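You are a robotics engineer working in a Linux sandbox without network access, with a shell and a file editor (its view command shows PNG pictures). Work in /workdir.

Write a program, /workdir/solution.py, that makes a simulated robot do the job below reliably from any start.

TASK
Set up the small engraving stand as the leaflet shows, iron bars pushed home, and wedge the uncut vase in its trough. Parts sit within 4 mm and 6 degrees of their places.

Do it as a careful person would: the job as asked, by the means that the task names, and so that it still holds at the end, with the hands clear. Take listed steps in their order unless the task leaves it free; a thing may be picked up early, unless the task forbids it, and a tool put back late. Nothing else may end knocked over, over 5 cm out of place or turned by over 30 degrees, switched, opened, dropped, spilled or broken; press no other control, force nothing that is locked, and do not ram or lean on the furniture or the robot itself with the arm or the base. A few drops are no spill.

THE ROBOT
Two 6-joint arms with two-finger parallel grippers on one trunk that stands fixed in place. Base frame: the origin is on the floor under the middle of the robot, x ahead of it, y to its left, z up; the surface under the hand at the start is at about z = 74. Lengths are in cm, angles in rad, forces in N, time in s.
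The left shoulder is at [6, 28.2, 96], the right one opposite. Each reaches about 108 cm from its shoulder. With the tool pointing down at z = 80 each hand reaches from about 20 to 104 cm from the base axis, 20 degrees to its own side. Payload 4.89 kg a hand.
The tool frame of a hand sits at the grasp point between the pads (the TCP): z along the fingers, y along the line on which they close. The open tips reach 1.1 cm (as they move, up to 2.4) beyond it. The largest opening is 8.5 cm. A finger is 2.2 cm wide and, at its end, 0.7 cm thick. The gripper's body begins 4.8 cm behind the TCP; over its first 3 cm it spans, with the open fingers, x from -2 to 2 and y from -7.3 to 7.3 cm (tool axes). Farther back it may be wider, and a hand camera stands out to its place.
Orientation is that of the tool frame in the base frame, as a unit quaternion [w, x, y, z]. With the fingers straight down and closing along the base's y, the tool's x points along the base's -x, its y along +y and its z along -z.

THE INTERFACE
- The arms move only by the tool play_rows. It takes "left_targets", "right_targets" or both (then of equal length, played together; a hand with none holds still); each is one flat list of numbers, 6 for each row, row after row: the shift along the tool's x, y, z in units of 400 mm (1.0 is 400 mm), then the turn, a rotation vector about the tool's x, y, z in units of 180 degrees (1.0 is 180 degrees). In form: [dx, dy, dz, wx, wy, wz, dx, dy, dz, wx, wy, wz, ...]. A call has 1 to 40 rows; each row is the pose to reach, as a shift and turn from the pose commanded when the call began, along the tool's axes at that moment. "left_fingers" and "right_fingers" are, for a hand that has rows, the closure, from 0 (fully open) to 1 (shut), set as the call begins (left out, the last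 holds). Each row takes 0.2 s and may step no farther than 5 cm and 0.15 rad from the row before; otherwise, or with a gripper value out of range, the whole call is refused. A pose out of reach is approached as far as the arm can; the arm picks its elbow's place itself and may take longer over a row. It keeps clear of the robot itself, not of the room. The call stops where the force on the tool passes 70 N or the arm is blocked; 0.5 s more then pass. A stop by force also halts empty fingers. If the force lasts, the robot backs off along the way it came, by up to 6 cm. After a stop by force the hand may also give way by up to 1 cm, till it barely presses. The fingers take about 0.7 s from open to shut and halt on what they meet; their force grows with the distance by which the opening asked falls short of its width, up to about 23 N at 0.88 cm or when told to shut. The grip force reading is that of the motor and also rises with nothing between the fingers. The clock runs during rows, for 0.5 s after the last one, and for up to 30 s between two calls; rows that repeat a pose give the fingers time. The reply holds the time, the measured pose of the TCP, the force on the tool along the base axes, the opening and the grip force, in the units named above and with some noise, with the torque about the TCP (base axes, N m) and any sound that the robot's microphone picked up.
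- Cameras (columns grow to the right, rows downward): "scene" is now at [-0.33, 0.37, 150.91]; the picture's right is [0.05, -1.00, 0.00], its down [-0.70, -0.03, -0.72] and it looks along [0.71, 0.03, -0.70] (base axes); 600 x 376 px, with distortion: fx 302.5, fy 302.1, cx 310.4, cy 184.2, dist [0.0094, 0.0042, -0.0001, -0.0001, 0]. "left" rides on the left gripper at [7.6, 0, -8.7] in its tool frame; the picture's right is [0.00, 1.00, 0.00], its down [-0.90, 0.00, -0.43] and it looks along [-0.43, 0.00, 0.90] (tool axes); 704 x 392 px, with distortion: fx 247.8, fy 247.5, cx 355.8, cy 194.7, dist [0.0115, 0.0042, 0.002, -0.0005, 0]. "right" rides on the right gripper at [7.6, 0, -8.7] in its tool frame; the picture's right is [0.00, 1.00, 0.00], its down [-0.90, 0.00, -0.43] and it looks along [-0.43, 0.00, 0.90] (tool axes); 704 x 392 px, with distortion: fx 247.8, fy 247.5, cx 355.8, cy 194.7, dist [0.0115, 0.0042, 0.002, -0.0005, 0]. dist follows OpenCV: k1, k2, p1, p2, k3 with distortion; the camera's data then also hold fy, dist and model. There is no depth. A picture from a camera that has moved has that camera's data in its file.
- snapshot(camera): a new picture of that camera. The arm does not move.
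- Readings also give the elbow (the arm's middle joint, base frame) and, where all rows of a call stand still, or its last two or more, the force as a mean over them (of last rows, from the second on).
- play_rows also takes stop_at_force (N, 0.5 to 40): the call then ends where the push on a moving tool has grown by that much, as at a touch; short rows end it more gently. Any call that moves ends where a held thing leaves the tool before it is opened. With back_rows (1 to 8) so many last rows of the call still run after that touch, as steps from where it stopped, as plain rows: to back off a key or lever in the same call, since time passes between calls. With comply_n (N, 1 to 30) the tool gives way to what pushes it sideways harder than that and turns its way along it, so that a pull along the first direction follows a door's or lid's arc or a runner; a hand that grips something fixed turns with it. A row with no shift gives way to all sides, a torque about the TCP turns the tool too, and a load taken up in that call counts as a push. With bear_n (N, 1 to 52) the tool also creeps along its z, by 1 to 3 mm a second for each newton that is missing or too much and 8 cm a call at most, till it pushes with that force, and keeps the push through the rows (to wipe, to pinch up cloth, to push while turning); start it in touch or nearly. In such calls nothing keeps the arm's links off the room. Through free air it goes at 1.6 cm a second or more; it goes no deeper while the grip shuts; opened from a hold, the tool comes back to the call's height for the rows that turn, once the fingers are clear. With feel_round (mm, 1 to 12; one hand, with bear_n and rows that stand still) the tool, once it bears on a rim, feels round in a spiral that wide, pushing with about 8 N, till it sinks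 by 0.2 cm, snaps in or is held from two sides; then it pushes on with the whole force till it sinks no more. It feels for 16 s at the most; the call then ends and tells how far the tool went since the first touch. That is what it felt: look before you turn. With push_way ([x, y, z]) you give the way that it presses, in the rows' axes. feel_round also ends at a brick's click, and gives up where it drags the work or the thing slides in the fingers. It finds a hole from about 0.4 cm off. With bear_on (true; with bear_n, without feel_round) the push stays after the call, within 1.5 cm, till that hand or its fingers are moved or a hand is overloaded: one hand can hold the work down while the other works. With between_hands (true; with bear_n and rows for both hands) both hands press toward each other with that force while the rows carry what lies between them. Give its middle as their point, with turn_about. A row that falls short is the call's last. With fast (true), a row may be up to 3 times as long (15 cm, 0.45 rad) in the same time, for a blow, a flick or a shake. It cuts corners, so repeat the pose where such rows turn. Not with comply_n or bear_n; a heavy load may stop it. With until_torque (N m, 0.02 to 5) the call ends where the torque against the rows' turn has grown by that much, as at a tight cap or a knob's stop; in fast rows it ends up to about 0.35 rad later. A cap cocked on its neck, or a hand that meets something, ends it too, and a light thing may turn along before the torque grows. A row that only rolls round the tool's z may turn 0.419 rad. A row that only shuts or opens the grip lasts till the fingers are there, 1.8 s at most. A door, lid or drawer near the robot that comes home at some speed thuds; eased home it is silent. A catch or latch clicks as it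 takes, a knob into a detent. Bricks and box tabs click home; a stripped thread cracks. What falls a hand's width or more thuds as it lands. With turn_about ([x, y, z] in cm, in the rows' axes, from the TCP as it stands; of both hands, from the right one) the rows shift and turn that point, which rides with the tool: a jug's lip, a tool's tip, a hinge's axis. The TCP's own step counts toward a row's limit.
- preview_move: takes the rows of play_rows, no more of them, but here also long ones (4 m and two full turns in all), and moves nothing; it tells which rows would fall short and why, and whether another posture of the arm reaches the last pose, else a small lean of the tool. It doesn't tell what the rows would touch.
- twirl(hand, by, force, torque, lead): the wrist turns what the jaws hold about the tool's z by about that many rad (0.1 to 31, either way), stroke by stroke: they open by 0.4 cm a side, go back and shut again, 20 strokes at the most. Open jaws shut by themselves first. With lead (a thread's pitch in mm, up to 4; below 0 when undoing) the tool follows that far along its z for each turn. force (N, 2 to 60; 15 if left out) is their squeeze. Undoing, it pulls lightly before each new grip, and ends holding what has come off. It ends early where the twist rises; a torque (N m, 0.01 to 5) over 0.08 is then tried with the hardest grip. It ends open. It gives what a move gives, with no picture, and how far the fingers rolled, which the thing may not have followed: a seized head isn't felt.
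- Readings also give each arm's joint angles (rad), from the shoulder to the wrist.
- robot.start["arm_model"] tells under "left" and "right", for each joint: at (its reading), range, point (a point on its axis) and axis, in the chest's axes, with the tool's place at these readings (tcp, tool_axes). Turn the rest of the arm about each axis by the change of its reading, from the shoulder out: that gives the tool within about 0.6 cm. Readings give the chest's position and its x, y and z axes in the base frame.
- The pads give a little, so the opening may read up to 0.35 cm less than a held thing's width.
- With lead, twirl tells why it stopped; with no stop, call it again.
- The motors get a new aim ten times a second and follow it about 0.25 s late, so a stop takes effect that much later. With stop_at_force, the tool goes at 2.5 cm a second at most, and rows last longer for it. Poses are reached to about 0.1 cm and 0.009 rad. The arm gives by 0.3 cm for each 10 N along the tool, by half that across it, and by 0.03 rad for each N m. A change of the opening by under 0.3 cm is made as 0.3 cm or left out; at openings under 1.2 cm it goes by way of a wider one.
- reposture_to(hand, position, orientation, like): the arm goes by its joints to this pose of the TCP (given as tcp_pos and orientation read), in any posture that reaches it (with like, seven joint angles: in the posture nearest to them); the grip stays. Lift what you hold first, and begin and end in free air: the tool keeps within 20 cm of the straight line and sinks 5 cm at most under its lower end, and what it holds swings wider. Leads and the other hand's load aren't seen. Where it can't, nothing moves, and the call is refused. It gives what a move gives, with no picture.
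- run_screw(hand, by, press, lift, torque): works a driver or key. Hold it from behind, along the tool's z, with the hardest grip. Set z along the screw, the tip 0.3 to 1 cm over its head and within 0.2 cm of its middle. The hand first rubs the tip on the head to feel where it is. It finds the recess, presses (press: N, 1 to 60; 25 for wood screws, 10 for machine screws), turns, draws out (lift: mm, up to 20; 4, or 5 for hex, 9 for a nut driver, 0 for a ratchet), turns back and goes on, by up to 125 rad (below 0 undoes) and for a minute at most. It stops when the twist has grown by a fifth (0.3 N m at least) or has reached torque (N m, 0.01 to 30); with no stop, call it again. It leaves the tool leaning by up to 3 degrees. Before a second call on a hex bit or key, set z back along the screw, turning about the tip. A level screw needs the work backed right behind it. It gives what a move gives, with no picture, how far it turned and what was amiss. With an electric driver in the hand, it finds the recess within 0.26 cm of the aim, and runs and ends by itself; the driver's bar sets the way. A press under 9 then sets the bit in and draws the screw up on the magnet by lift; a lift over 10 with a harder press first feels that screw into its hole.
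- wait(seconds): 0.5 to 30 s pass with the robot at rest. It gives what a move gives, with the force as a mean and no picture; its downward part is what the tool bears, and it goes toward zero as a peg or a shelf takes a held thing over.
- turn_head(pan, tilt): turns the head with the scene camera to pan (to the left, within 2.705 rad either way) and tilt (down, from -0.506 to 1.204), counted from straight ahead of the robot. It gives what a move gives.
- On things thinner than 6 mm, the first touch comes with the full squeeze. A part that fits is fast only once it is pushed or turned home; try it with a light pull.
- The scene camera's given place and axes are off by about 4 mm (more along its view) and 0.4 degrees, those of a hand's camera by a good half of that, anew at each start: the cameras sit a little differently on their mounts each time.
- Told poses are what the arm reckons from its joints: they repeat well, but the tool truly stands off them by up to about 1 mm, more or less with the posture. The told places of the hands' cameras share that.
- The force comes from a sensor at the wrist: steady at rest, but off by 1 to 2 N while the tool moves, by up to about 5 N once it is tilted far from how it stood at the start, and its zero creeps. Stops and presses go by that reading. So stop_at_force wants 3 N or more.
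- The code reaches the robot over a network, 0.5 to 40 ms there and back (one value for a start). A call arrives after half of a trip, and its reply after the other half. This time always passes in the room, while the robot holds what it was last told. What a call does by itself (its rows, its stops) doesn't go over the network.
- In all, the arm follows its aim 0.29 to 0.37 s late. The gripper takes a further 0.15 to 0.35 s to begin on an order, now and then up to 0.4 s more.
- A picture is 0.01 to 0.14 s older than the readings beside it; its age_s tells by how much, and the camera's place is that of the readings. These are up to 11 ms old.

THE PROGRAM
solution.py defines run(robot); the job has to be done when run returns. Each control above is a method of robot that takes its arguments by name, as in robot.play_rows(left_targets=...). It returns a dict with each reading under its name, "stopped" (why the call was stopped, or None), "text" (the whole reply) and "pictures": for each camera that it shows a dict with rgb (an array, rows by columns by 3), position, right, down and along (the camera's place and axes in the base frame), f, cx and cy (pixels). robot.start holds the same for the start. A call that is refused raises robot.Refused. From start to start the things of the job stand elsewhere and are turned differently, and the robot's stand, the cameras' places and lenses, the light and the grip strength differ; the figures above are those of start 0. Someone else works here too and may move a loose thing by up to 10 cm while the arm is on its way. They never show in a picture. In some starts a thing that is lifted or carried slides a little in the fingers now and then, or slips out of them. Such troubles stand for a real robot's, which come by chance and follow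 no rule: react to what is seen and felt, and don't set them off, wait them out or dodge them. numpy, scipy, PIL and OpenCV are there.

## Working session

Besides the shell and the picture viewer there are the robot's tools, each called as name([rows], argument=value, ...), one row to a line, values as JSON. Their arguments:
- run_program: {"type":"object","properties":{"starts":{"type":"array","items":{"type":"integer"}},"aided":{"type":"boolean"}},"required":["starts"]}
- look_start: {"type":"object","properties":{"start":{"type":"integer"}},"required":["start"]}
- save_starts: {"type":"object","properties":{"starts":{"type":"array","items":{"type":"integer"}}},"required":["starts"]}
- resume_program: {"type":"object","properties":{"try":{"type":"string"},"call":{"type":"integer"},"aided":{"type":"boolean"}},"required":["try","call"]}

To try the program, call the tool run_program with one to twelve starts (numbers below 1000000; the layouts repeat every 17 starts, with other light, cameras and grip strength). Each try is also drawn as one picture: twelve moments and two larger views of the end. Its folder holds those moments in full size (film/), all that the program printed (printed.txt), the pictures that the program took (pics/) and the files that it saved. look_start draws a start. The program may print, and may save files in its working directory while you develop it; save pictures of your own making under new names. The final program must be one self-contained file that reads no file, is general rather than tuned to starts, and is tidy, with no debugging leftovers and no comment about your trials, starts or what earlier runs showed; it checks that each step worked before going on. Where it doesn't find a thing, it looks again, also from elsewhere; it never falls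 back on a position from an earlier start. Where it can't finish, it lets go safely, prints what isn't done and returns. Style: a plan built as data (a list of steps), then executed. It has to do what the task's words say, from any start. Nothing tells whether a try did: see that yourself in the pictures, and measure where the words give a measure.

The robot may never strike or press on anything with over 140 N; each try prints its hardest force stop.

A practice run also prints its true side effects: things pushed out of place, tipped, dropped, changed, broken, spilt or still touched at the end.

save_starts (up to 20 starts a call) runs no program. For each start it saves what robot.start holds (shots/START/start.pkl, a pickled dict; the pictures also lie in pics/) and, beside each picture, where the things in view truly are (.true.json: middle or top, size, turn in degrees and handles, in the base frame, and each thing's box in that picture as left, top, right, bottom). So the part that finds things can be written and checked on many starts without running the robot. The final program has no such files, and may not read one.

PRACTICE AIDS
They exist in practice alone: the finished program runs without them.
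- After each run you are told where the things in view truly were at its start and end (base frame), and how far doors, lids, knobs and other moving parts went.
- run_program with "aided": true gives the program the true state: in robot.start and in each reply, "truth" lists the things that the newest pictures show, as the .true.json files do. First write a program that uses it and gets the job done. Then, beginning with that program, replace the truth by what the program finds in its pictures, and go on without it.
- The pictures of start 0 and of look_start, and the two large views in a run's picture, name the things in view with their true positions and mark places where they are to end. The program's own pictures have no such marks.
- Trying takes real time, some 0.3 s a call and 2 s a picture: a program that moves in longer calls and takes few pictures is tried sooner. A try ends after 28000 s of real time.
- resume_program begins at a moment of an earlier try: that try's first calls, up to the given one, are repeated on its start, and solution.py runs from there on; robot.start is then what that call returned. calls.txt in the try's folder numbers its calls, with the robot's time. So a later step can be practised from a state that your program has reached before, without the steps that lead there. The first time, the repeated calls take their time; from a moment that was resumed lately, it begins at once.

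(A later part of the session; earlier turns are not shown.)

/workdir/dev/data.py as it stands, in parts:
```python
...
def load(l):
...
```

```bash
cd /workdir
ls runs/026_start106 runs/026_start106/pics | head -30; ls runs/026_start106/pics | wc -l; tail -70 runs/026_start106/calls.txt | tr '\n' ';'
```

```text
runs/026_start106:
calls.txt
film
film.png
pics
printed.txt
solution.py

runs/026_start106/pics:
000_left.json
000_left.png
000_right.json
000_right.png
000_scene.json
000_scene.png
004_scene.json
004_scene.png
006_left.json
006_left.png
009_left.json
009_left.png
011_left.json
011_left.png
014_left.json
014_left.png
016_left.json
016_left.png
019_left.json
019_left.png
022_left.json
252
293 671.1 s snapshot;294 673.6 s play_rows;295 673.6 s snapshot;296 676.2 s play_rows;297 676.2 s snapshot;298 678.9 s play_rows;299 678.9 s snapshot;300 683.3 s play_rows;301 683.3 s snapshot;302 687.6 s play_rows;303 707.0 s play_rows;304 707.0 s snapshot;305 708.1 s play_rows;306 711.7 s play_rows;307 712.8 s play_rows;308 714.8 s play_rows;309 717.2 s play_rows;310 721.0 s play_rows;311 727.0 s play_rows;312 727.0 s snapshot;313 727.0 s snapshot;314 728.3 s play_rows;315 733.3 s play_rows;316 733.3 s snapshot;317 733.4 s snapshot;318 735.3 s play_rows;319 738.7 s play_rows;320 739.7 s play_rows;321 739.8 s snapshot;322 739.8 s snapshot;323 743.7 s play_rows;324 749.6 s play_rows;325 769.1 s play_rows;326 769.1 s snapshot;327 770.5 s play_rows;328 774.1 s play_rows;329 775.1 s play_rows;330 777.8 s play_rows;331 780.4 s play_rows;332 788.2 s play_rows;333 793.8 s play_rows;334 793.8 s snapshot;335 793.8 s snapshot;336 795.2 s play_rows;337 798.8 s play_rows;338 800.8 s play_rows;339 804.3 s play_rows;340 805.3 s play_rows;341 805.3 s snapshot;342 805.4 s snapshot;343 807.9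 s play_rows;344 813.5 s play_rows;345 814.8 s play_rows;346 816.7 s play_rows;347 818.0 s play_rows;348 819.8 s play_rows;349 821.3 s play_rows;350 823.2 s play_rows;351 824.5 s play_rows;352 826.3 s play_rows;353 827.6 s play_rows;354 829.5 s play_rows;355 830.8 s play_rows;356 832.6 s play_rows;357 833.9 s play_rows;358 835.8 s play_rows;359 837.1 s play_rows;360 838.9 s play_rows;361 840.2 s play_rows;362 842.1 s play_rows;
```

View /workdir/runs/026_start106/film.png

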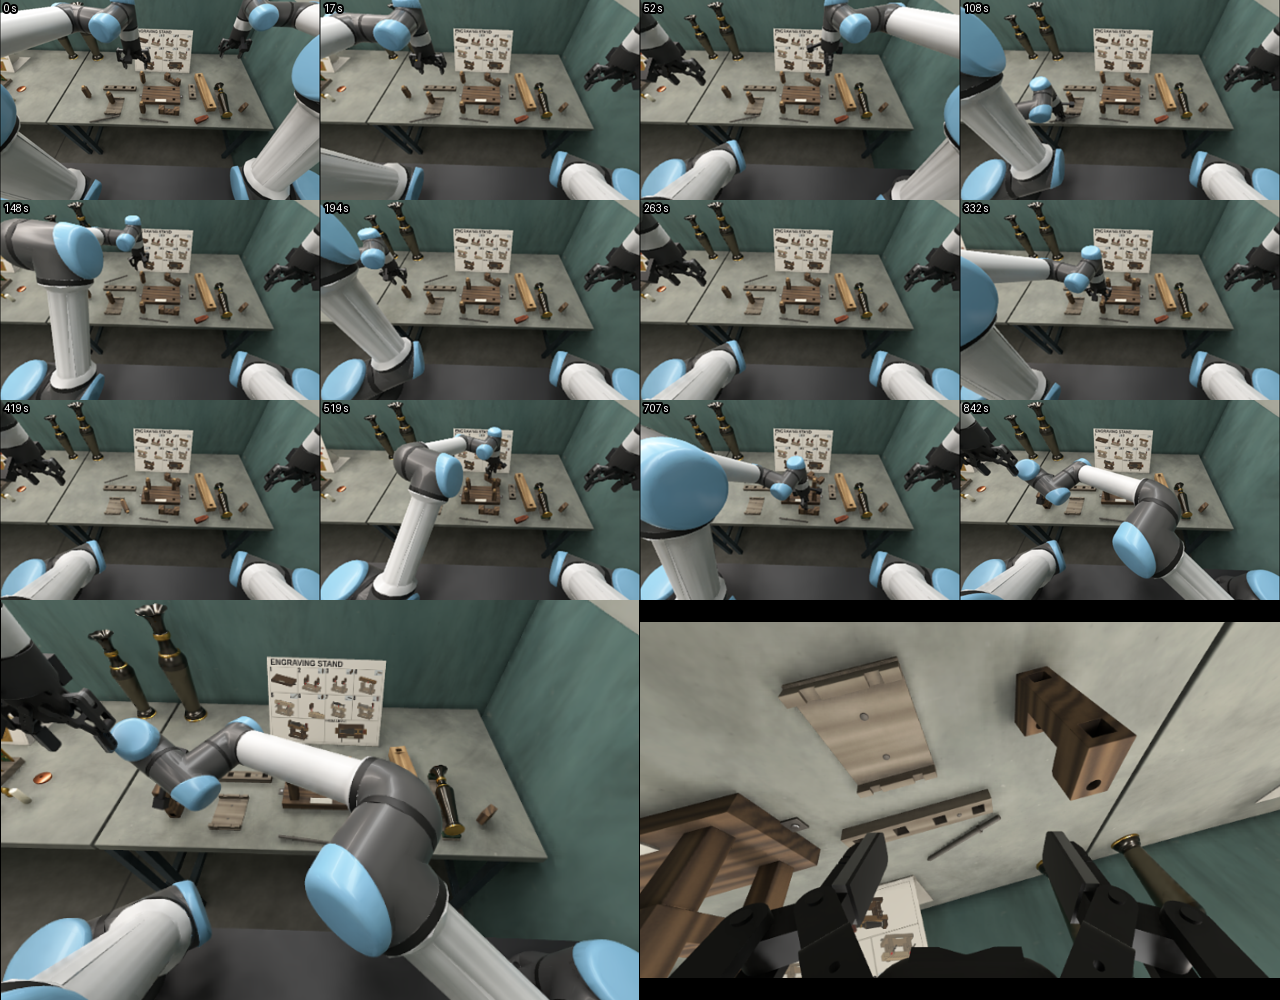

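View /workdir/runs/026_start99/film.png

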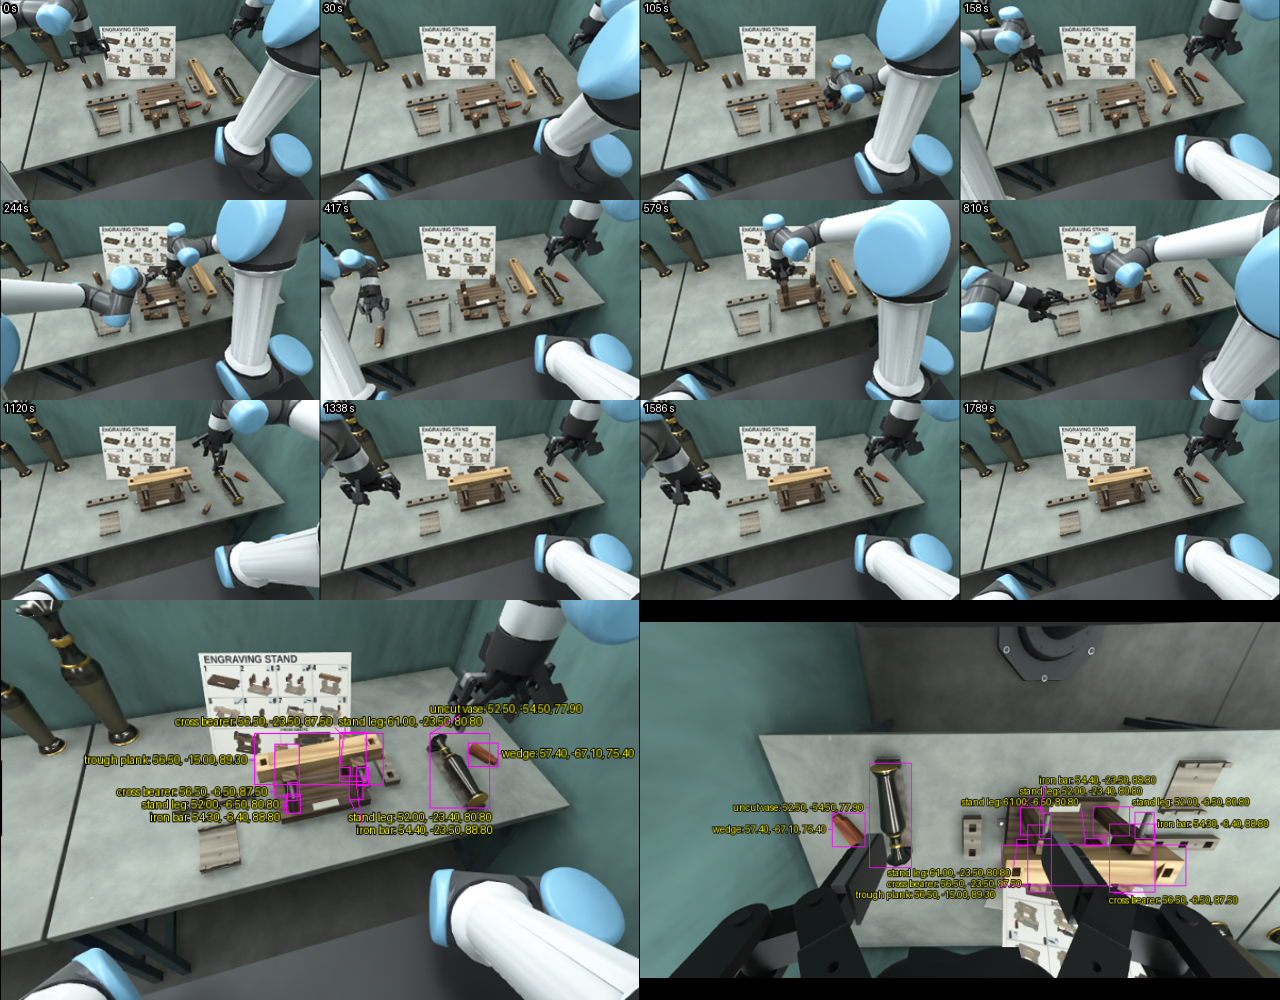

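View /workdir/runs/026_start102/film.png

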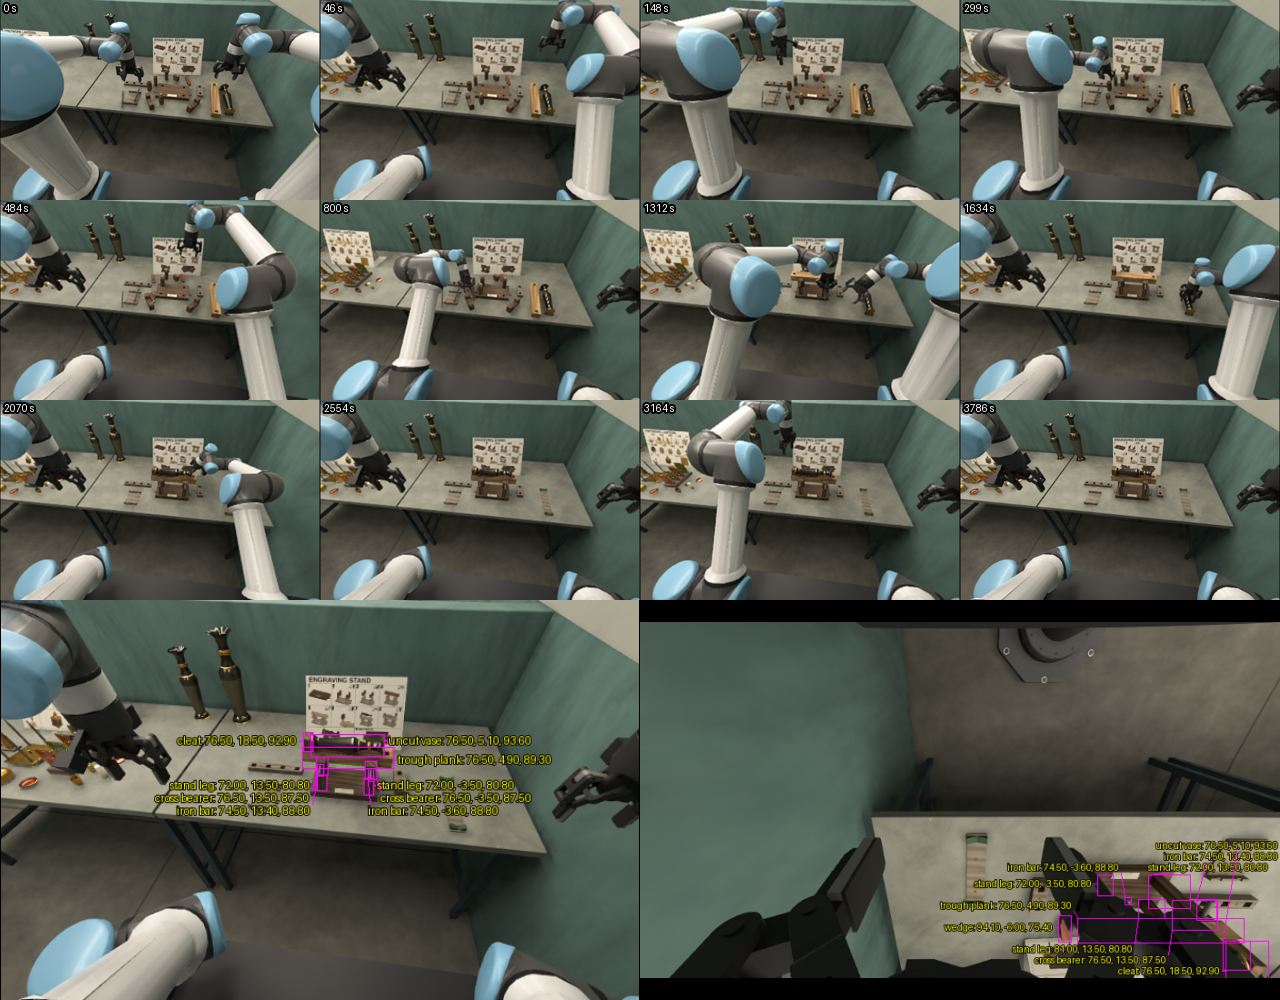

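```bash
cd /workdir && cat dev/hooks.py | head -80; cat dev/mont.py; ls runs/026_start99/pics/*.png | tail -20; cat runs/026_start99/pics/$(ls runs/026_start99/pics | grep json | tail -1); cat dev/state.py dev/dump.py
```

```text
import pickle as _pk, time as _time, os as _os
np.set_printoptions(suppress=True, precision=2, linewidth=200)
_S={'rig':None,'n':0,'t0':_time.time(),'truth':[], 'log':None}
_SHORT={'stand leg':'leg','cross bearer':'bearer','trough plank':'plank','iron bar':'bar','cleat':'cleat','uncut vase':'vase','wedge':'wedge'}
def LOG(*a):
    if _S['log'] is None: _S['log']=open('log.txt','w')
    r=getattr(_S['rig'],'reply',None) or {}
    print('[%d %.0f|%.0f]'%(_S['n'],r.get('time',0),_time.process_time()),*a,file=_S['log'],flush=True)
def VLOG(*a): LOG('      v',*a)
def HOOK(rig):
    _S['rig']=rig; look=rig.look
    def l(c):
        v=look(c); _S['n']+=1
        for t in rig.truth or []:
            k=_SHORT.get(t['name']); c=np.array(t['centre'],float)
            if k: _S['truth']=[u for u in _S['truth'] if u[0]!=k or (u[2]>_S['n']-16 and np.linalg.norm(u[1]-c)>1e-6)]+[(k,c,_S['n'])]
        return v
    rig.look=l
def ERR(b):
    c=[t for t in _S['truth'] if t[0]==b.kind]
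    if not c: return ''
    t=min(c,key=lambda t:np.linalg.norm(t[1]-b.position)+0.05*(_S['n']-t[2]))
    return 'err'+str(np.round(b.position-t[1],2))
def DESCRIBE(m):
    t=m.part.pose@m.twin@m.grip; g=m.goal@m.grip; a=lambda t:round(float(np.degrees(np.arccos(-t[2,2].clip(-1,1)))))
    return '%s cost %.1f from %s tilt %d -> %d w %.1f open %.1f at %s'%(m.hand.name,m.cost,m.part.position.round(1),a(t),a(g),m.width,m.opening,(m.grip@shift(z=tip_reach(m.width)))[:3,3].round(1))
def DUMP(tag,rig,views):
    D=dict(tag=tag,bodies=[(b.kind,b.pose,b.state) for b in rig.bodies],truth=rig.truth,hands=[(h.name,h.pose,h.gap,h.grip,h.load and rig.bodies.index(h.load)) for h in rig.hands],
      views=[dict(name=v.camera.name,mount=v.camera.mount,white=v.camera.white,told=v.told,lens=v.lens,png=cv2.imencode('.png',v.rgb)[1],framed=np.packbits(v.framed),hulls=[h.astype(np.float32) for h in v.robot_hulls]) for v in views])
    _pk.dump(D,open('d%03d_%s.pkl'%(_S['n'],tag),'wb'))
def TRACE(e):
    import traceback
    return '' if isinstance(e,Trouble) else ''.join(traceback.format_exception(e))
import sys,pickle,numpy as np,cv2
def mont(run,idx,out,crop=(172,20,532,270),scale=1.65,cols=3,gamma=0.75):
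    P=pickle.load(open(f'{run}/pics.pkl','rb'))
    ims=[]
    for i in idx:
        im=P[i][1]['rgb'][crop[1]:crop[3],crop[0]:crop[2],::-1]
        im=cv2.resize(im,None,fx=scale,fy=scale,interpolation=cv2.INTER_CUBIC)
        im=(255*(im/255.)**gamma).astype(np.uint8)[::-1,::-1].copy()
        cv2.putText(im,str(i),(5,25),0,0.8,(0,255,255),2)
        ims.append(im)
    while len(ims)%cols: ims.append(ims[0]*0)
    cv2.imwrite(out,np.vstack([np.hstack(ims[i:i+cols]) for i in range(0,len(ims),cols)]))
runs/026_start99/pics/754_right.png
runs/026_start99/pics/756_right.png
runs/026_start99/pics/758_right.png
runs/026_start99/pics/760_right.png
runs/026_start99/pics/762_right.png
runs/026_start99/pics/765_left.png
runs/026_start99/pics/767_left.png
runs/026_start99/pics/769_left.png
runs/026_start99/pics/771_left.png
runs/026_start99/pics/773_left.png
runs/026_start99/pics/776_right.png
runs/026_start99/pics/778_right.png
runs/026_start99/pics/781_right.png
runs/026_start99/pics/783_right.png
runs/026_start99/pics/785_right.png
runs/026_start99/pics/787_right.png
runs/026_start99/pics/789_right.png
runs/026_start99/pics/791_right.png
runs/026_start99/pics/793_right.png
runs/026_start99/pics/795_right.png
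{"position": [73.35, -2.18, 113.98], "right": [0.7666, -0.6421, -0.0057], "down": [-0.5777, -0.6933, 0.4308], "along": [-0.2805, -0.327, -0.9024], "f": 247.8, "cx": 355.8, "cy": 194.7, "fy": 247.5, "dist": [0.0115, 0.0042, 0.002, -0.0005, 0], "model": "radial", "age_s": 0.119}# a Fitter on a fake robot in the state of a dump
import sys;sys.path.insert(0,'/workdir/dev')
_a=sys.argv; sys.argv=['x']; __name__='st'
exec(open('/workdir/dev/fake.py').read()); sys.argv=_a
def state(path):
    D=pickle.load(open(path,'rb')); P,T,C=load(0)
    robot=Fake(P[0][3]|{'pictures':{c:p for c,p,_,_ in P[:3]}}); robot.w=0
    plan=make_plan(); f=Fitter(robot,plan); f.look=lambda c:None
    f.bodies=[Body(*b) for b in D['bodies']]; f.base=f.bodies[0]
    for h,(n,pose,gap,grip,load_) in zip(f.hands,D['hands']):
        robot.r[n+'_tcp_pos']=pose[:3,3]; robot.r[n+'_orientation']=np.roll(Rotation.from_matrix(pose[:3,:3]).as_quat(),1)
        robot.r[n+'_joint angles']=np.insert(h.joints(pose),2,0); robot.r[n+'_finger_gap']=gap; robot.r.setdefault(n+'_wrist_torque',[0]*3)
        if load_: h.load,h.grip,h.width=f.bodies[load_],grip,gap
        h.read(robot.r)
    for s in plan:
        for b in f.bodies:
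            if b.state=='seated' and b.kind==s.kind and apart(b.pose,f.base.pose@s.seat)[0]<2: s.part=b
    return f
# load dumps written by hooks.py
import sys,pickle;sys.path.insert(0,'/workdir/dev')
from lib import *
def load_dump(path):
    D=pickle.load(open(path,'rb')); cams={}; V=[]
    for d in D['views']:
        c=cams.setdefault(d['name'],Camera(d['name'])); c.mount,c.white=d['mount'],d['white']
        v=View.__new__(View); v.camera,v.robot_hulls,v.slip,v.told,v.lens=c,[h.astype(float) for h in d['hulls']],np.eye(4),d['told'],d['lens']
        v.rgb=cv2.imdecode(d['png'],1); v.size=v.rgb.shape[1::-1]
        v.framed=np.unpackbits(d['framed'])[:v.size[0]*v.size[1]].reshape(v.size[::-1])>0; v.refresh(); V.append(v)
    B=[Body(*b) for b in D['bodies']]
    for c in cams.values():
        if c.white.ndim==1: c.white=np.r_[[np.log(c.white)],np.zeros((4,3))]
    return D,V,B
def crop(v,bodies,centre,half=12,K=4,gamma=.7,W=600,H=420):
    u,d=v.project(np.array(centre,float)[None]); r=half*v.lens[0,0]/d[0]; K=W/(2*r)
    M=np.array([[K,0,W/2-K*u[0,0]],[0,K,H/2-K*u[0,1]]])
    im=cv2.warpAffine((255*(v.rgb[:,:,::-1]/255.)**gamma).astype(np.uint8),M,(W,H),flags=cv2.INTER_CUBIC)
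    for b in bodies:
        p,t,a,c=b.shape.outline(place(inverse(b.pose),v.eye[None])[0]); p=place(b.pose,p)
        p=p[v.shows(p)]
        others=solid_of([o for o in ALL if o is not b]); p=p[~others.hides(p+.5*unit(v.eye-p),v.eye)] if len(p) else p
        for x in (v.project(p)[0]@M[:,:2].T+M[:,2]).clip(-9,9999): cv2.circle(im,np.round(x).astype(int).tolist(),1,(0,255,255) if b.state!='held' else (255,0,255),-1)
    return im
ALL=[]
def sheet(ims,cols,out):
    ims=list(ims)
    while len(ims)%cols: ims.append(ims[0]*0)
    cv2.imwrite(out,np.vstack([np.hstack(ims[i:i+cols]) for i in range(0,len(ims),cols)]))
```

```bash
cd /workdir && cat > dev/pm.py <<'EOF'
# montage of a run's own pictures: pm.py RUN OUT cols scale name...
import sys,cv2,numpy as np,glob,os
run,out,cols,scale=sys.argv[1],sys.argv[2],int(sys.argv[3]),float(sys.argv[4]); ims=[]
for n in sys.argv[5:]:
    f=glob.glob(f'{run}/pics/{n}*.png')[0]; im=cv2.imread(f)
    im=cv2.resize(im,(int(704*scale),int(392*scale)),interpolation=cv2.INTER_CUBIC); im=(255*(im/255.)**.75).astype(np.uint8)
    cv2.putText(im,os.path.basename(f)[:-4],(5,20),0,0.6,(0,255,255),2); ims.append(im)
while len(ims)%cols: ims.append(ims[0]*0)
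cv2.imwrite(out,np.vstack([np.hstack(ims[i:i+cols]) for i in range(0,len(ims),cols)]))
EOF
python dev/pm.py runs/026_start99 pics/m99.png 2 1.0 765 767 769 771 773 776 778 781 && python - <<'EOF'
import glob,json,os
for f in sorted(glob.glob('/workdir/runs/026_start99/pics/*.json'))[-135:-95]:
    j=json.load(open(f)); print(os.path.basename(f), j['position'], j['along'])
EOF
```

```text
495_left.json [55.36, 13.94, 114.04] [0.4305, -0.0019, -0.9026]
497_left.json [33.34, 1.03, 113.94] [0.4301, -0.0019, -0.9028]
499_left.json [65.45, 9.85, 113.9] [-0.1534, -0.4017, -0.9028]
502_right.json [33.33, -41.05, 113.9] [0.4293, 0.0037, -0.9031]
504_right.json [55.34, -54.05, 113.88] [0.429, 0.004, -0.9033]
506_right.json [55.41, -31.07, 113.82] [0.4262, -0.0034, -0.9046]
508_right.json [55.51, -8.9, 113.93] [0.4293, -0.0056, -0.9031]
510_right.json [33.37, -20.08, 113.83] [0.4307, -0.0003, -0.9025]
513_right.json [45.33, -26.17, 113.91] [-0.0007, -0.4248, -0.9053]
515_right.json [67.33, -12.12, 113.86] [-0.3727, -0.2187, -0.9018]
517_right.json [45.13, -14.03, 113.91] [0.0053, 0.427, -0.9043]
519_right.json [67.28, -28.28, 113.79] [-0.377, 0.2218, -0.8993]
521_right.json [65.19, -50.06, 114.09] [-0.1499, 0.3992, -0.9045]
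523_right.json [33.31, -62.04, 113.72] [0.434, 0.0039, -0.9009]
526_right.json [36.81, -31.46, 96.64] [0.1565, -0.2128, -0.9645]
534_left.json [36.3, 26.93, 113.91] [0.4331, -0.0004, -0.9014]
536_left.json [58.45, 18.96, 113.95] [0.4268, 0.0011, -0.9044]
538_left.json [36.4, 5.96, 113.94] [0.4267, 0.0012, -0.9044]
540_left.json [68.38, 14.93, 113.94] [-0.1521, -0.4071, -0.9006]
544_right.json [36.28, -36.07, 113.94] [0.4305, 0.0052, -0.9026]
546_right.json [58.33, -49.13, 113.93] [0.4284, -0.0028, -0.9036]
548_right.json [36.34, -56.81, 113.91] [0.4286, -0.0021, -0.9035]
550_right.json [58.43, -26.1, 114.02] [0.4275, 0.0009, -0.904]
552_right.json [58.42, -4.05, 113.97] [0.4275, 0.0005, -0.904]
554_right.json [36.32, -14.99, 113.87] [0.4316, -0.0029, -0.9021]
556_right.json [48.51, -21.17, 113.89] [-0.0045, -0.4274, -0.9041]
558_right.json [70.16, -7.07, 113.91] [-0.3694, -0.2196, -0.903]
560_right.json [48.25, -9.14, 113.93] [-0.0012, 0.4349, -0.9005]
562_right.json [70.26, -23.12, 114.05] [-0.3719, 0.2116, -0.9038]
564_right.json [68.17, -45.06, 114.01] [-0.148, 0.4021, -0.9035]
568_left.json [39.39, 31.99, 114.02] [0.4288, -0.0033, -0.9034]
570_left.json [61.31, 23.86, 113.86] [0.4317, 0.0059, -0.902]
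572_left.json [61.37, 1.07, 114.08] [0.4275, -0.0076, -0.9039]
574_left.json [39.39, 10.87, 114.04] [0.4239, 0.0043, -0.9057]
576_left.json [71.33, 19.9, 114.07] [-0.1447, -0.4037, -0.9034]
579_right.json [39.37, -31.03, 113.87] [0.4267, 0.0006, -0.9044]
581_right.json [61.32, -20.95, 113.95] [0.43, -0.0056, -0.9028]
583_right.json [61.33, -43.98, 113.95] [0.4302, -0.0018, -0.9027]
585_right.json [39.42, -52.25, 113.86] [0.4296, 0.0073, -0.903]
587_right.json [71.28, -40.0, 113.92] [-0.1509, 0.399, -0.9044]
```

View /workdir/pics/m99.png

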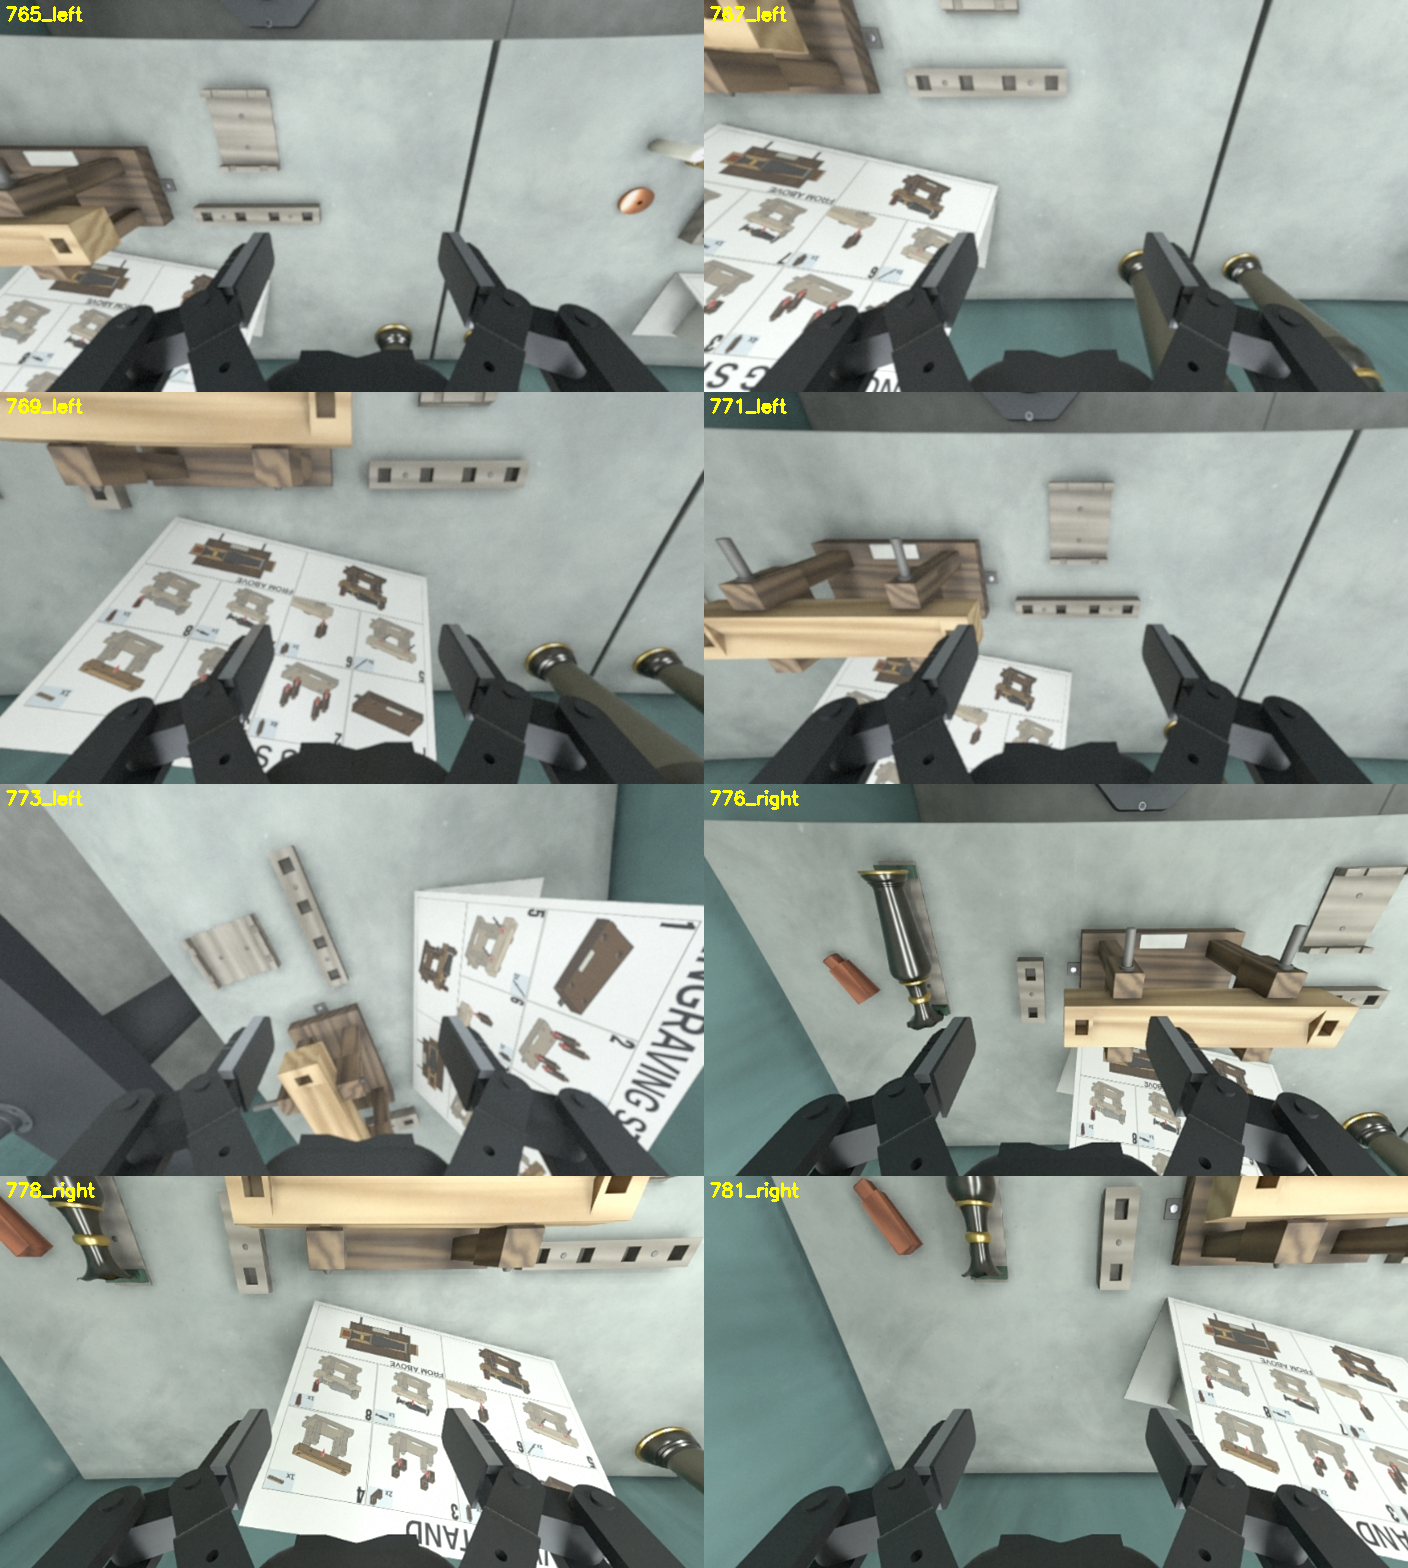

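```bash
cd /workdir && ls runs/026_start99/pics/*.png | sed 's/.*\///' | awk -F_ '$1>=523 && $1<=545' | tr '\n' ' '; sed -n 470,490p runs/026_start99/calls.txt | tr '\n' ';'; python dev/pm.py runs/026_start99 pics/m99b.png 2 1.0 785 787 789 791 793 795
```

```text
523_right.png 526_right.png 534_left.png 536_left.png 538_left.png 540_left.png 544_right.png 470 1123.3 s snapshot;471 1131.8 s play_rows;472 1131.8 s snapshot;473 1134.9 s play_rows;474 1134.9 s snapshot;475 1137.4 s play_rows;476 1137.4 s snapshot;477 1141.7 s play_rows;478 1141.7 s snapshot;479 1144.4 s play_rows;480 1152.9 s play_rows;481 1152.9 s snapshot;482 1154.0 s play_rows;483 1157.6 s play_rows;484 1158.6 s play_rows;485 1160.4 s play_rows;486 1162.6 s play_rows;487 1165.5 s play_rows;488 1168.0 s play_rows;489 1168.0 s snapshot;490 1170.5 s play_rows;
```

```bash
cd /workdir && python dev/pm.py runs/026_start99 pics/m99b.png 2 1.0 502 526 544 548 554 556 558 562 && ls runs/026_start99/film && python - <<'EOF'
import cv2
im=cv2.imread('/workdir/runs/026_start99/film/11_1789s.png'); print(im.shape)
EOF
```

```text
00_0s.png
01_30s.png
02_105s.png
03_158s.png
04_244s.png
05_417s.png
06_579s.png
07_810s.png
08_1120s.png
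09_1338s.png
10_1586s.png
11_1789s.png
(400, 640, 3)
```

View /workdir/pics/m99b.png

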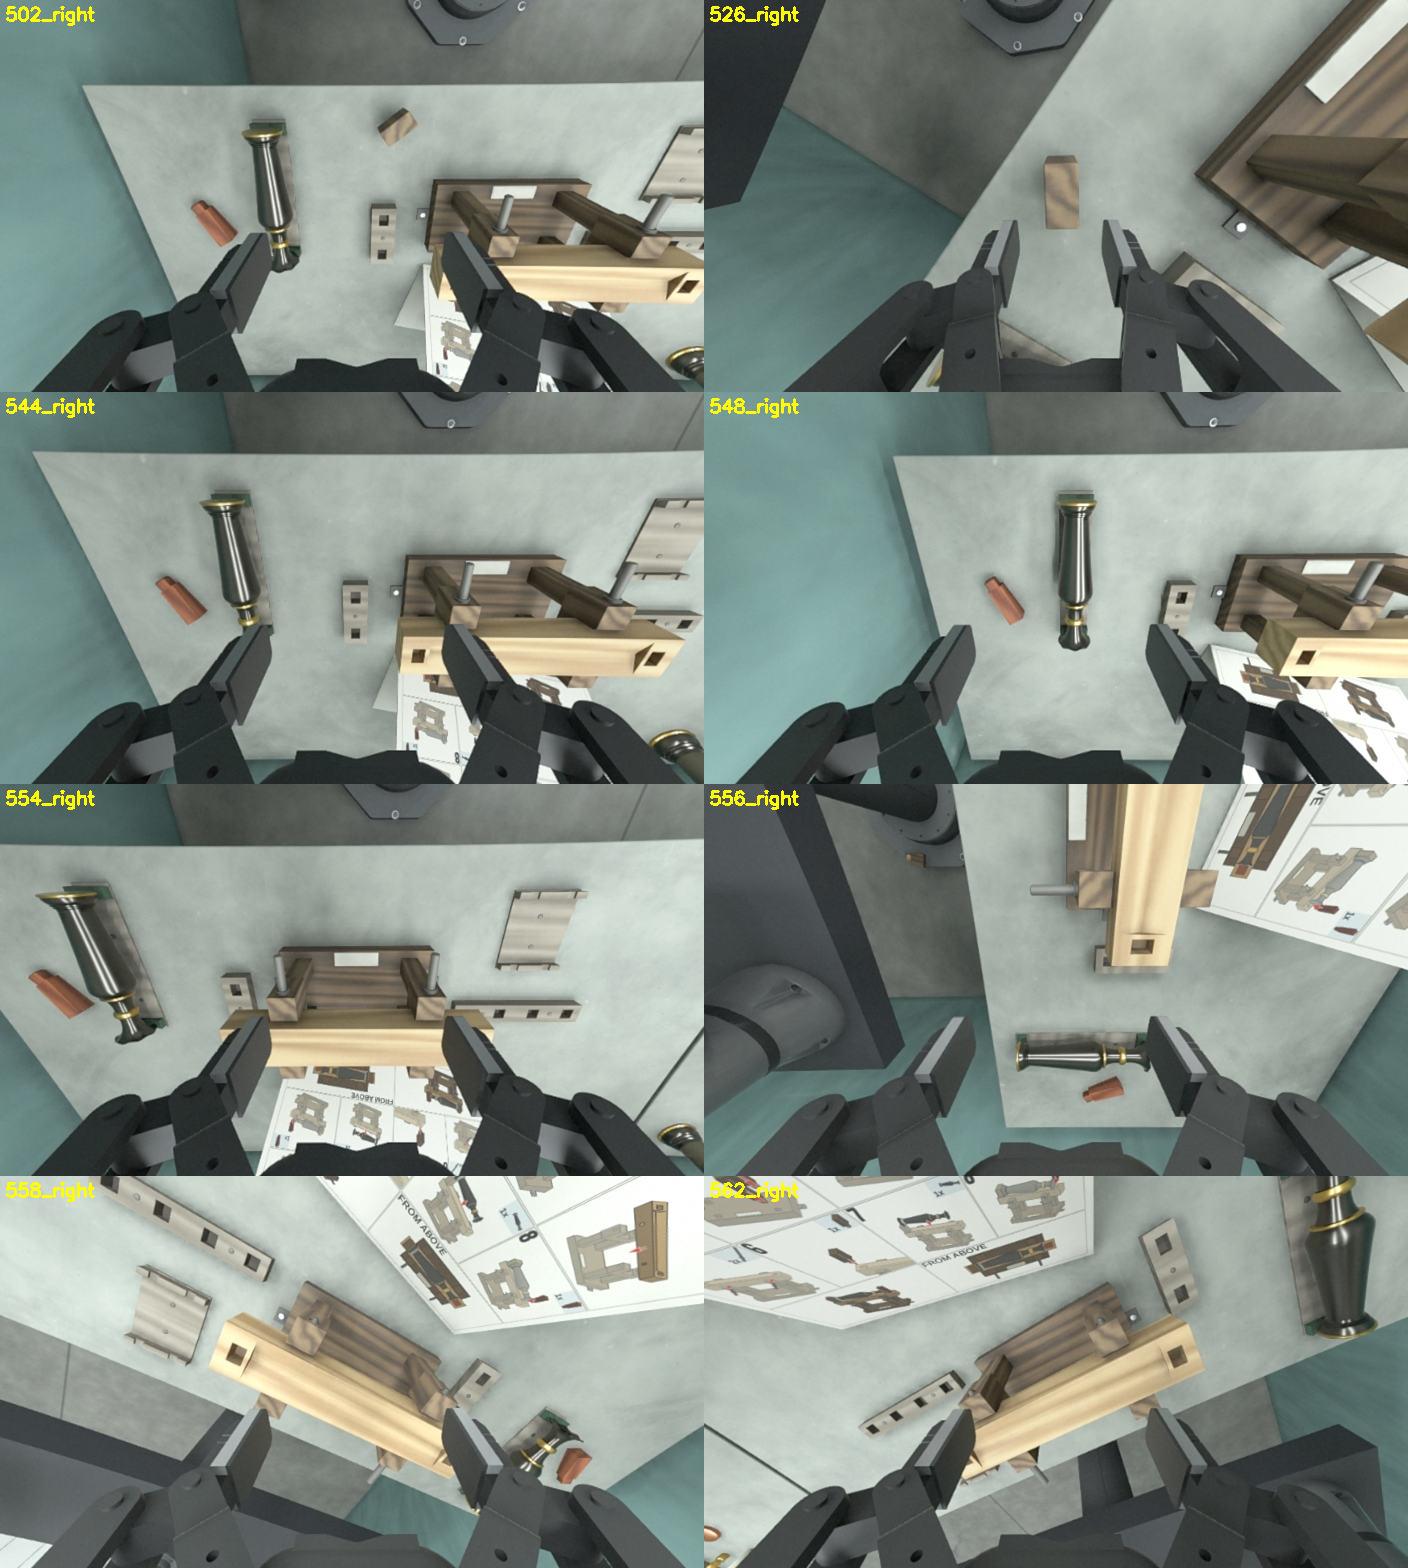

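```bash
cd /workdir && cat dev/fake.py && python - <<'EOF'
import glob,json,os
L=[]
for f in sorted(glob.glob('/workdir/runs/026_start102/pics/*.json'),key=lambda f:int(os.path.basename(f).split('_')[0])):
    j=json.load(open(f)); p=j['position']
    if p[2]<110 or (p[0]>85 and p[1]<0): L.append((os.path.basename(f)[:-5],[round(x) for x in p]))
print(L)
EOF
```

```text
# kinematic dry run of the planner on the found layouts
exec(open('/workdir/dev/lib.py').read()); exec(open('/workdir/dev/hooks.py').read())
import pickle
QUIET='-q' in sys.argv
def LOG(*a):
    if not a[0].startswith('  ') or (not QUIET and a[0].strip() in('watch',)): print(' ','%.0f'%time.process_time(),*a,flush=True)
DUMP=lambda *a:0
if QUIET:
    def DESCRIBE(m):
        a=lambda t:round(float(np.degrees(np.arccos(-t[2,2].clip(-1,1)))))
        return '%s%.1f(%d>%d%s)'%(m.hand.name[0].upper(),m.cost,a(m.part.pose@m.twin@m.grip),a(m.goal@m.grip),'n' if m.opening<m.width+1.5 else '')
    def LOG(*a):
        if not a[0].startswith('  '): print(a[0].split()[-1][:3],*a[1:],end=' ',flush=True)
        elif a[0].strip()=='watch' and not a[1]: print('NOWATCH',end=' ')

class Fake:
    Refused=KeyError
    def __init__(s,start): s.start=start; s.r=dict(start); s.A={h:Arm(h,start) for h in('left','right')}; s.rows=0; s.calls=0
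    def play_rows(s,**k):
        h='left' if 'left_targets' in k else 'right'; R=np.reshape(k[h+'_targets'],(-1,6)); s.rows+=len(R); s.calls+=1
        rel=make_pose(Rotation.from_rotvec(R[:,3:]*np.pi).as_matrix(),R[:,:3]*40); P=np.r_[[np.eye(4)],rel]
        for a,b in zip(P,P[1:]): d=apart(a,b); assert d[0]<5 and d[1]<8.59,d
        T=tp(s.r,h)@rel; q=s.A[h].joints(T)
        if np.isnan(q).any(): print('   UNREACHABLE rows',h,np.isnan(q[:,0]).sum()); q=np.nan_to_num(q)
        T=T[-1]; s.r[h+'_tcp_pos']=T[:3,3]; s.r[h+'_orientation']=np.roll(Rotation.from_matrix(T[:3,:3]).as_quat(),1); s.r[h+'_joint angles']=np.insert(q[-1],2,0)
        if h+'_fingers' in k: s.r[h+'_finger_gap']=max(8.5*(1-k[h+'_fingers']),s.w)
        s.r['stopped']=None; s.r.setdefault('left_wrist_torque',[0]*3); return s.r
snap=adjust=refine=lambda *a,**k:None
shown=lambda *a:True; Fitter.still_holds=lambda *a:True
def dry(l,edit=None):
    t0=time.process_time();P,T,C=load(l); robot=Fake(P[0][3]|{'pictures':{c:p for c,p,_,_ in P[:3]}}); robot.w=0
    plan=make_plan(); f=Fitter(robot,plan); f.look=lambda c:None; f.busy=None
    B=pickle.load(open(f'/tmp/found{l}.pkl','rb')); 
    f.bodies=[Body(k,shift(*C) if k in FIXTURES+('base',) else p,'loose' if k in PARTS else 'fixed') for k,p in B]; f.base=f.bodies[0]
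    for b in f.loose(): settle(b,f.bodies)
    if edit: edit(f)
    take=f.take
    def t(m): robot.w=m.width; take(m); robot.w=0
    f.take=t; let=f.let_go
    def lg(h,pose,state):
        b=let(h,pose,state)
        if state=='loose': b.pose=moved(b.pose,(TABLE-lowest(b))*Z)
        return b
    f.let_go=lg
    def ip(step,views):
        if not step.slides: step.part.pose=f.seat(step)
        return True
    f.in_place=ip
    def sv():
        for s in plan:
            if s.part: s.part.pose=f.seat(s)
    f.survey=sv
    print(l,end=': ')
    for h in f.hands: f.park(h)
    try:
        for n in range(20):
            step=next((s for s in plan if not f.done(s)),None)
            if not step: break
            f.work()
    except Trouble as e: print('  TROUBLE',step.name,e)
    print('  cpu %.0f'%(time.process_time()-t0))
if __name__=='__main__':
    for l in [int(a) for a in sys.argv[1:] if a[0]!='-'] or range(17): dry(l)
[('000_left', [51, 28, 108]), ('041_right', [89, -25, 114]), ('043_right', [88, -5, 114]), ('048_left', [87, -8, 94]), ('087_right', [92, -20, 114]), ('092_left', [60, 19, 98]), ('101_left', [81, 21, 95]), ('102_right', [68, -8, 96]), ('108_left', [81, 21, 95]), ('109_right', [68, -8, 96]), ('113_left', [81, 21, 92]), ('114_right', [68, -8, 96]), ('119_left', [81, 22, 99]), ('120_right', [68, -8, 96]), ('126_left', [66, 24, 96]), ('164_right', [86, -30, 114]), ('166_right', [88, -8, 114]), ('171_left', [81, 30, 96]), ('208_right', [89, -25, 114]), ('210_right', [87, -5, 114]), ('215_left', [81, 12, 96]), ('223_left', [72, -3, 94]), ('224_right', [85, -29, 96]), ('227_left', [72, -4, 91]), ('228_right', [85, -29, 96]), ('233_left', [70, -4, 98]), ('234_right', [85, -29, 96]), ('239_left', [76, 19, 87]), ('247_left', [72, 19, 95]), ('248_right', [54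, 7, 93]), ('251_left', [72, 20, 92]), ('252_right', [54, 7, 93]), ('257_left', [72, 26, 95]), ('258_right', [54, 7, 93]), ('301_right', [92, -20, 114]), ('305_left', [79, 26, 94]), ('314_left', [59, -3, 86]), ('315_right', [82, -20, 93]), ('318_left', [59, -4, 83]), ('319_right', [82, -20, 93]), ('323_left', [54, -4, 88]), ('324_right', [82, -20, 93]), ('330_left', [57, 17, 93]), ('339_left', [69, 13, 100]), ('340_right', [72, -12, 102]), ('343_left', [69, 14, 97]), ('344_right', [72, -12, 102]), ('348_left', [69, 13, 104]), ('349_right', [72, -12, 102]), ('354_right', [58, -6, 93]), ('362_right', [69, -3, 100]), ('363_left', [72, 22, 102]), ('366_right', [69, -3, 97]), ('367_left', [72, 22, 102]), ('371_right', [69, -3, 104]), ('372_left', [72, 22, 102]), ('377_right', [62, -25, 92]), ('385_right', [77, -4, 103]), ('386_left', [49, 5, 106]), ('389_right', [77, -4, 98]), ('390_left', [49, 5, 106]), ('394_right', [77, -5, 105]), ('395_left', [49, 5, 106]), ('400_left', [58, 31, 93]), ('408_left', [50, 13, 99]), ('409_right', [56, -12, 100]), ('413_left', [61, 14, 99]), ('414_right', [56, -12, 100]), ('418_left', [61, 14, 106]), ('419_right', [56, -12, 100]), ('460_right', [86, -30, 114]), ('462_right', [88, -8, 114]), ('465_left', [56, 39, 93]), ('473_left', [50, -3, 100]), ('474_right', [57, -19, 103]), ('479_left', [61, -4, 100]), ('480_right', [57, -19, 103]), ('484_left', [61, -4, 106]), ('485_right', [57, -19, 103]), ('525_right', [89, -25, 114]), ('527_right', [87, -5, 114]), ('567_right', [92, -20, 114]), ('571_left', [94, 1, 97]), ('579_left', [77, 13, 109]), ('580_right', [62, 6, 106]), ('584_left', [77, 13, 105]), ('585_right', [62, 6, 106]), ('590_right', [62, 6, 106]), ('594_right', [66, -35, 95]), ('610_right', [77, 14, 103]), ('655_right', [86, -30, 114]),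 ('657_right', [88, -8, 114]), ('695_right', [89, -25, 114]), ('697_right', [87, -5, 114]), ('737_right', [92, -20, 114]), ('775_right', [86, -30, 114]), ('777_right', [88, -8, 114]), ('815_right', [89, -25, 114]), ('817_right', [87, -5, 114]), ('857_right', [92, -20, 114]), ('895_right', [86, -30, 114]), ('897_right', [88, -8, 114]), ('935_right', [89, -25, 114]), ('937_right', [87, -5, 114]), ('978_right', [92, -20, 114]), ('1016_right', [86, -30, 114]), ('1018_right', [88, -8, 114]), ('1055_right', [89, -25, 114]), ('1057_right', [87, -5, 114]), ('1098_right', [92, -20, 114]), ('1136_right', [86, -30, 114]), ('1138_right', [88, -8, 114]), ('1175_right', [89, -25, 114]), ('1177_right', [87, -5, 114]), ('1217_right', [92, -20, 114]), ('1255_right', [86, -30, 114]), ('1257_right', [88, -8, 114]), ('1294_right', [89, -25, 114]), ('1296_right', [87, -5, 114]), ('1336_right', [92, -20, 114])]
```

```bash
cd /workdir && python dev/pm.py runs/026_start102 pics/m102.png 3 0.75 041 048 087 567 695 737 815 857 935 978 1217 1336
```

```text
(no output)
```

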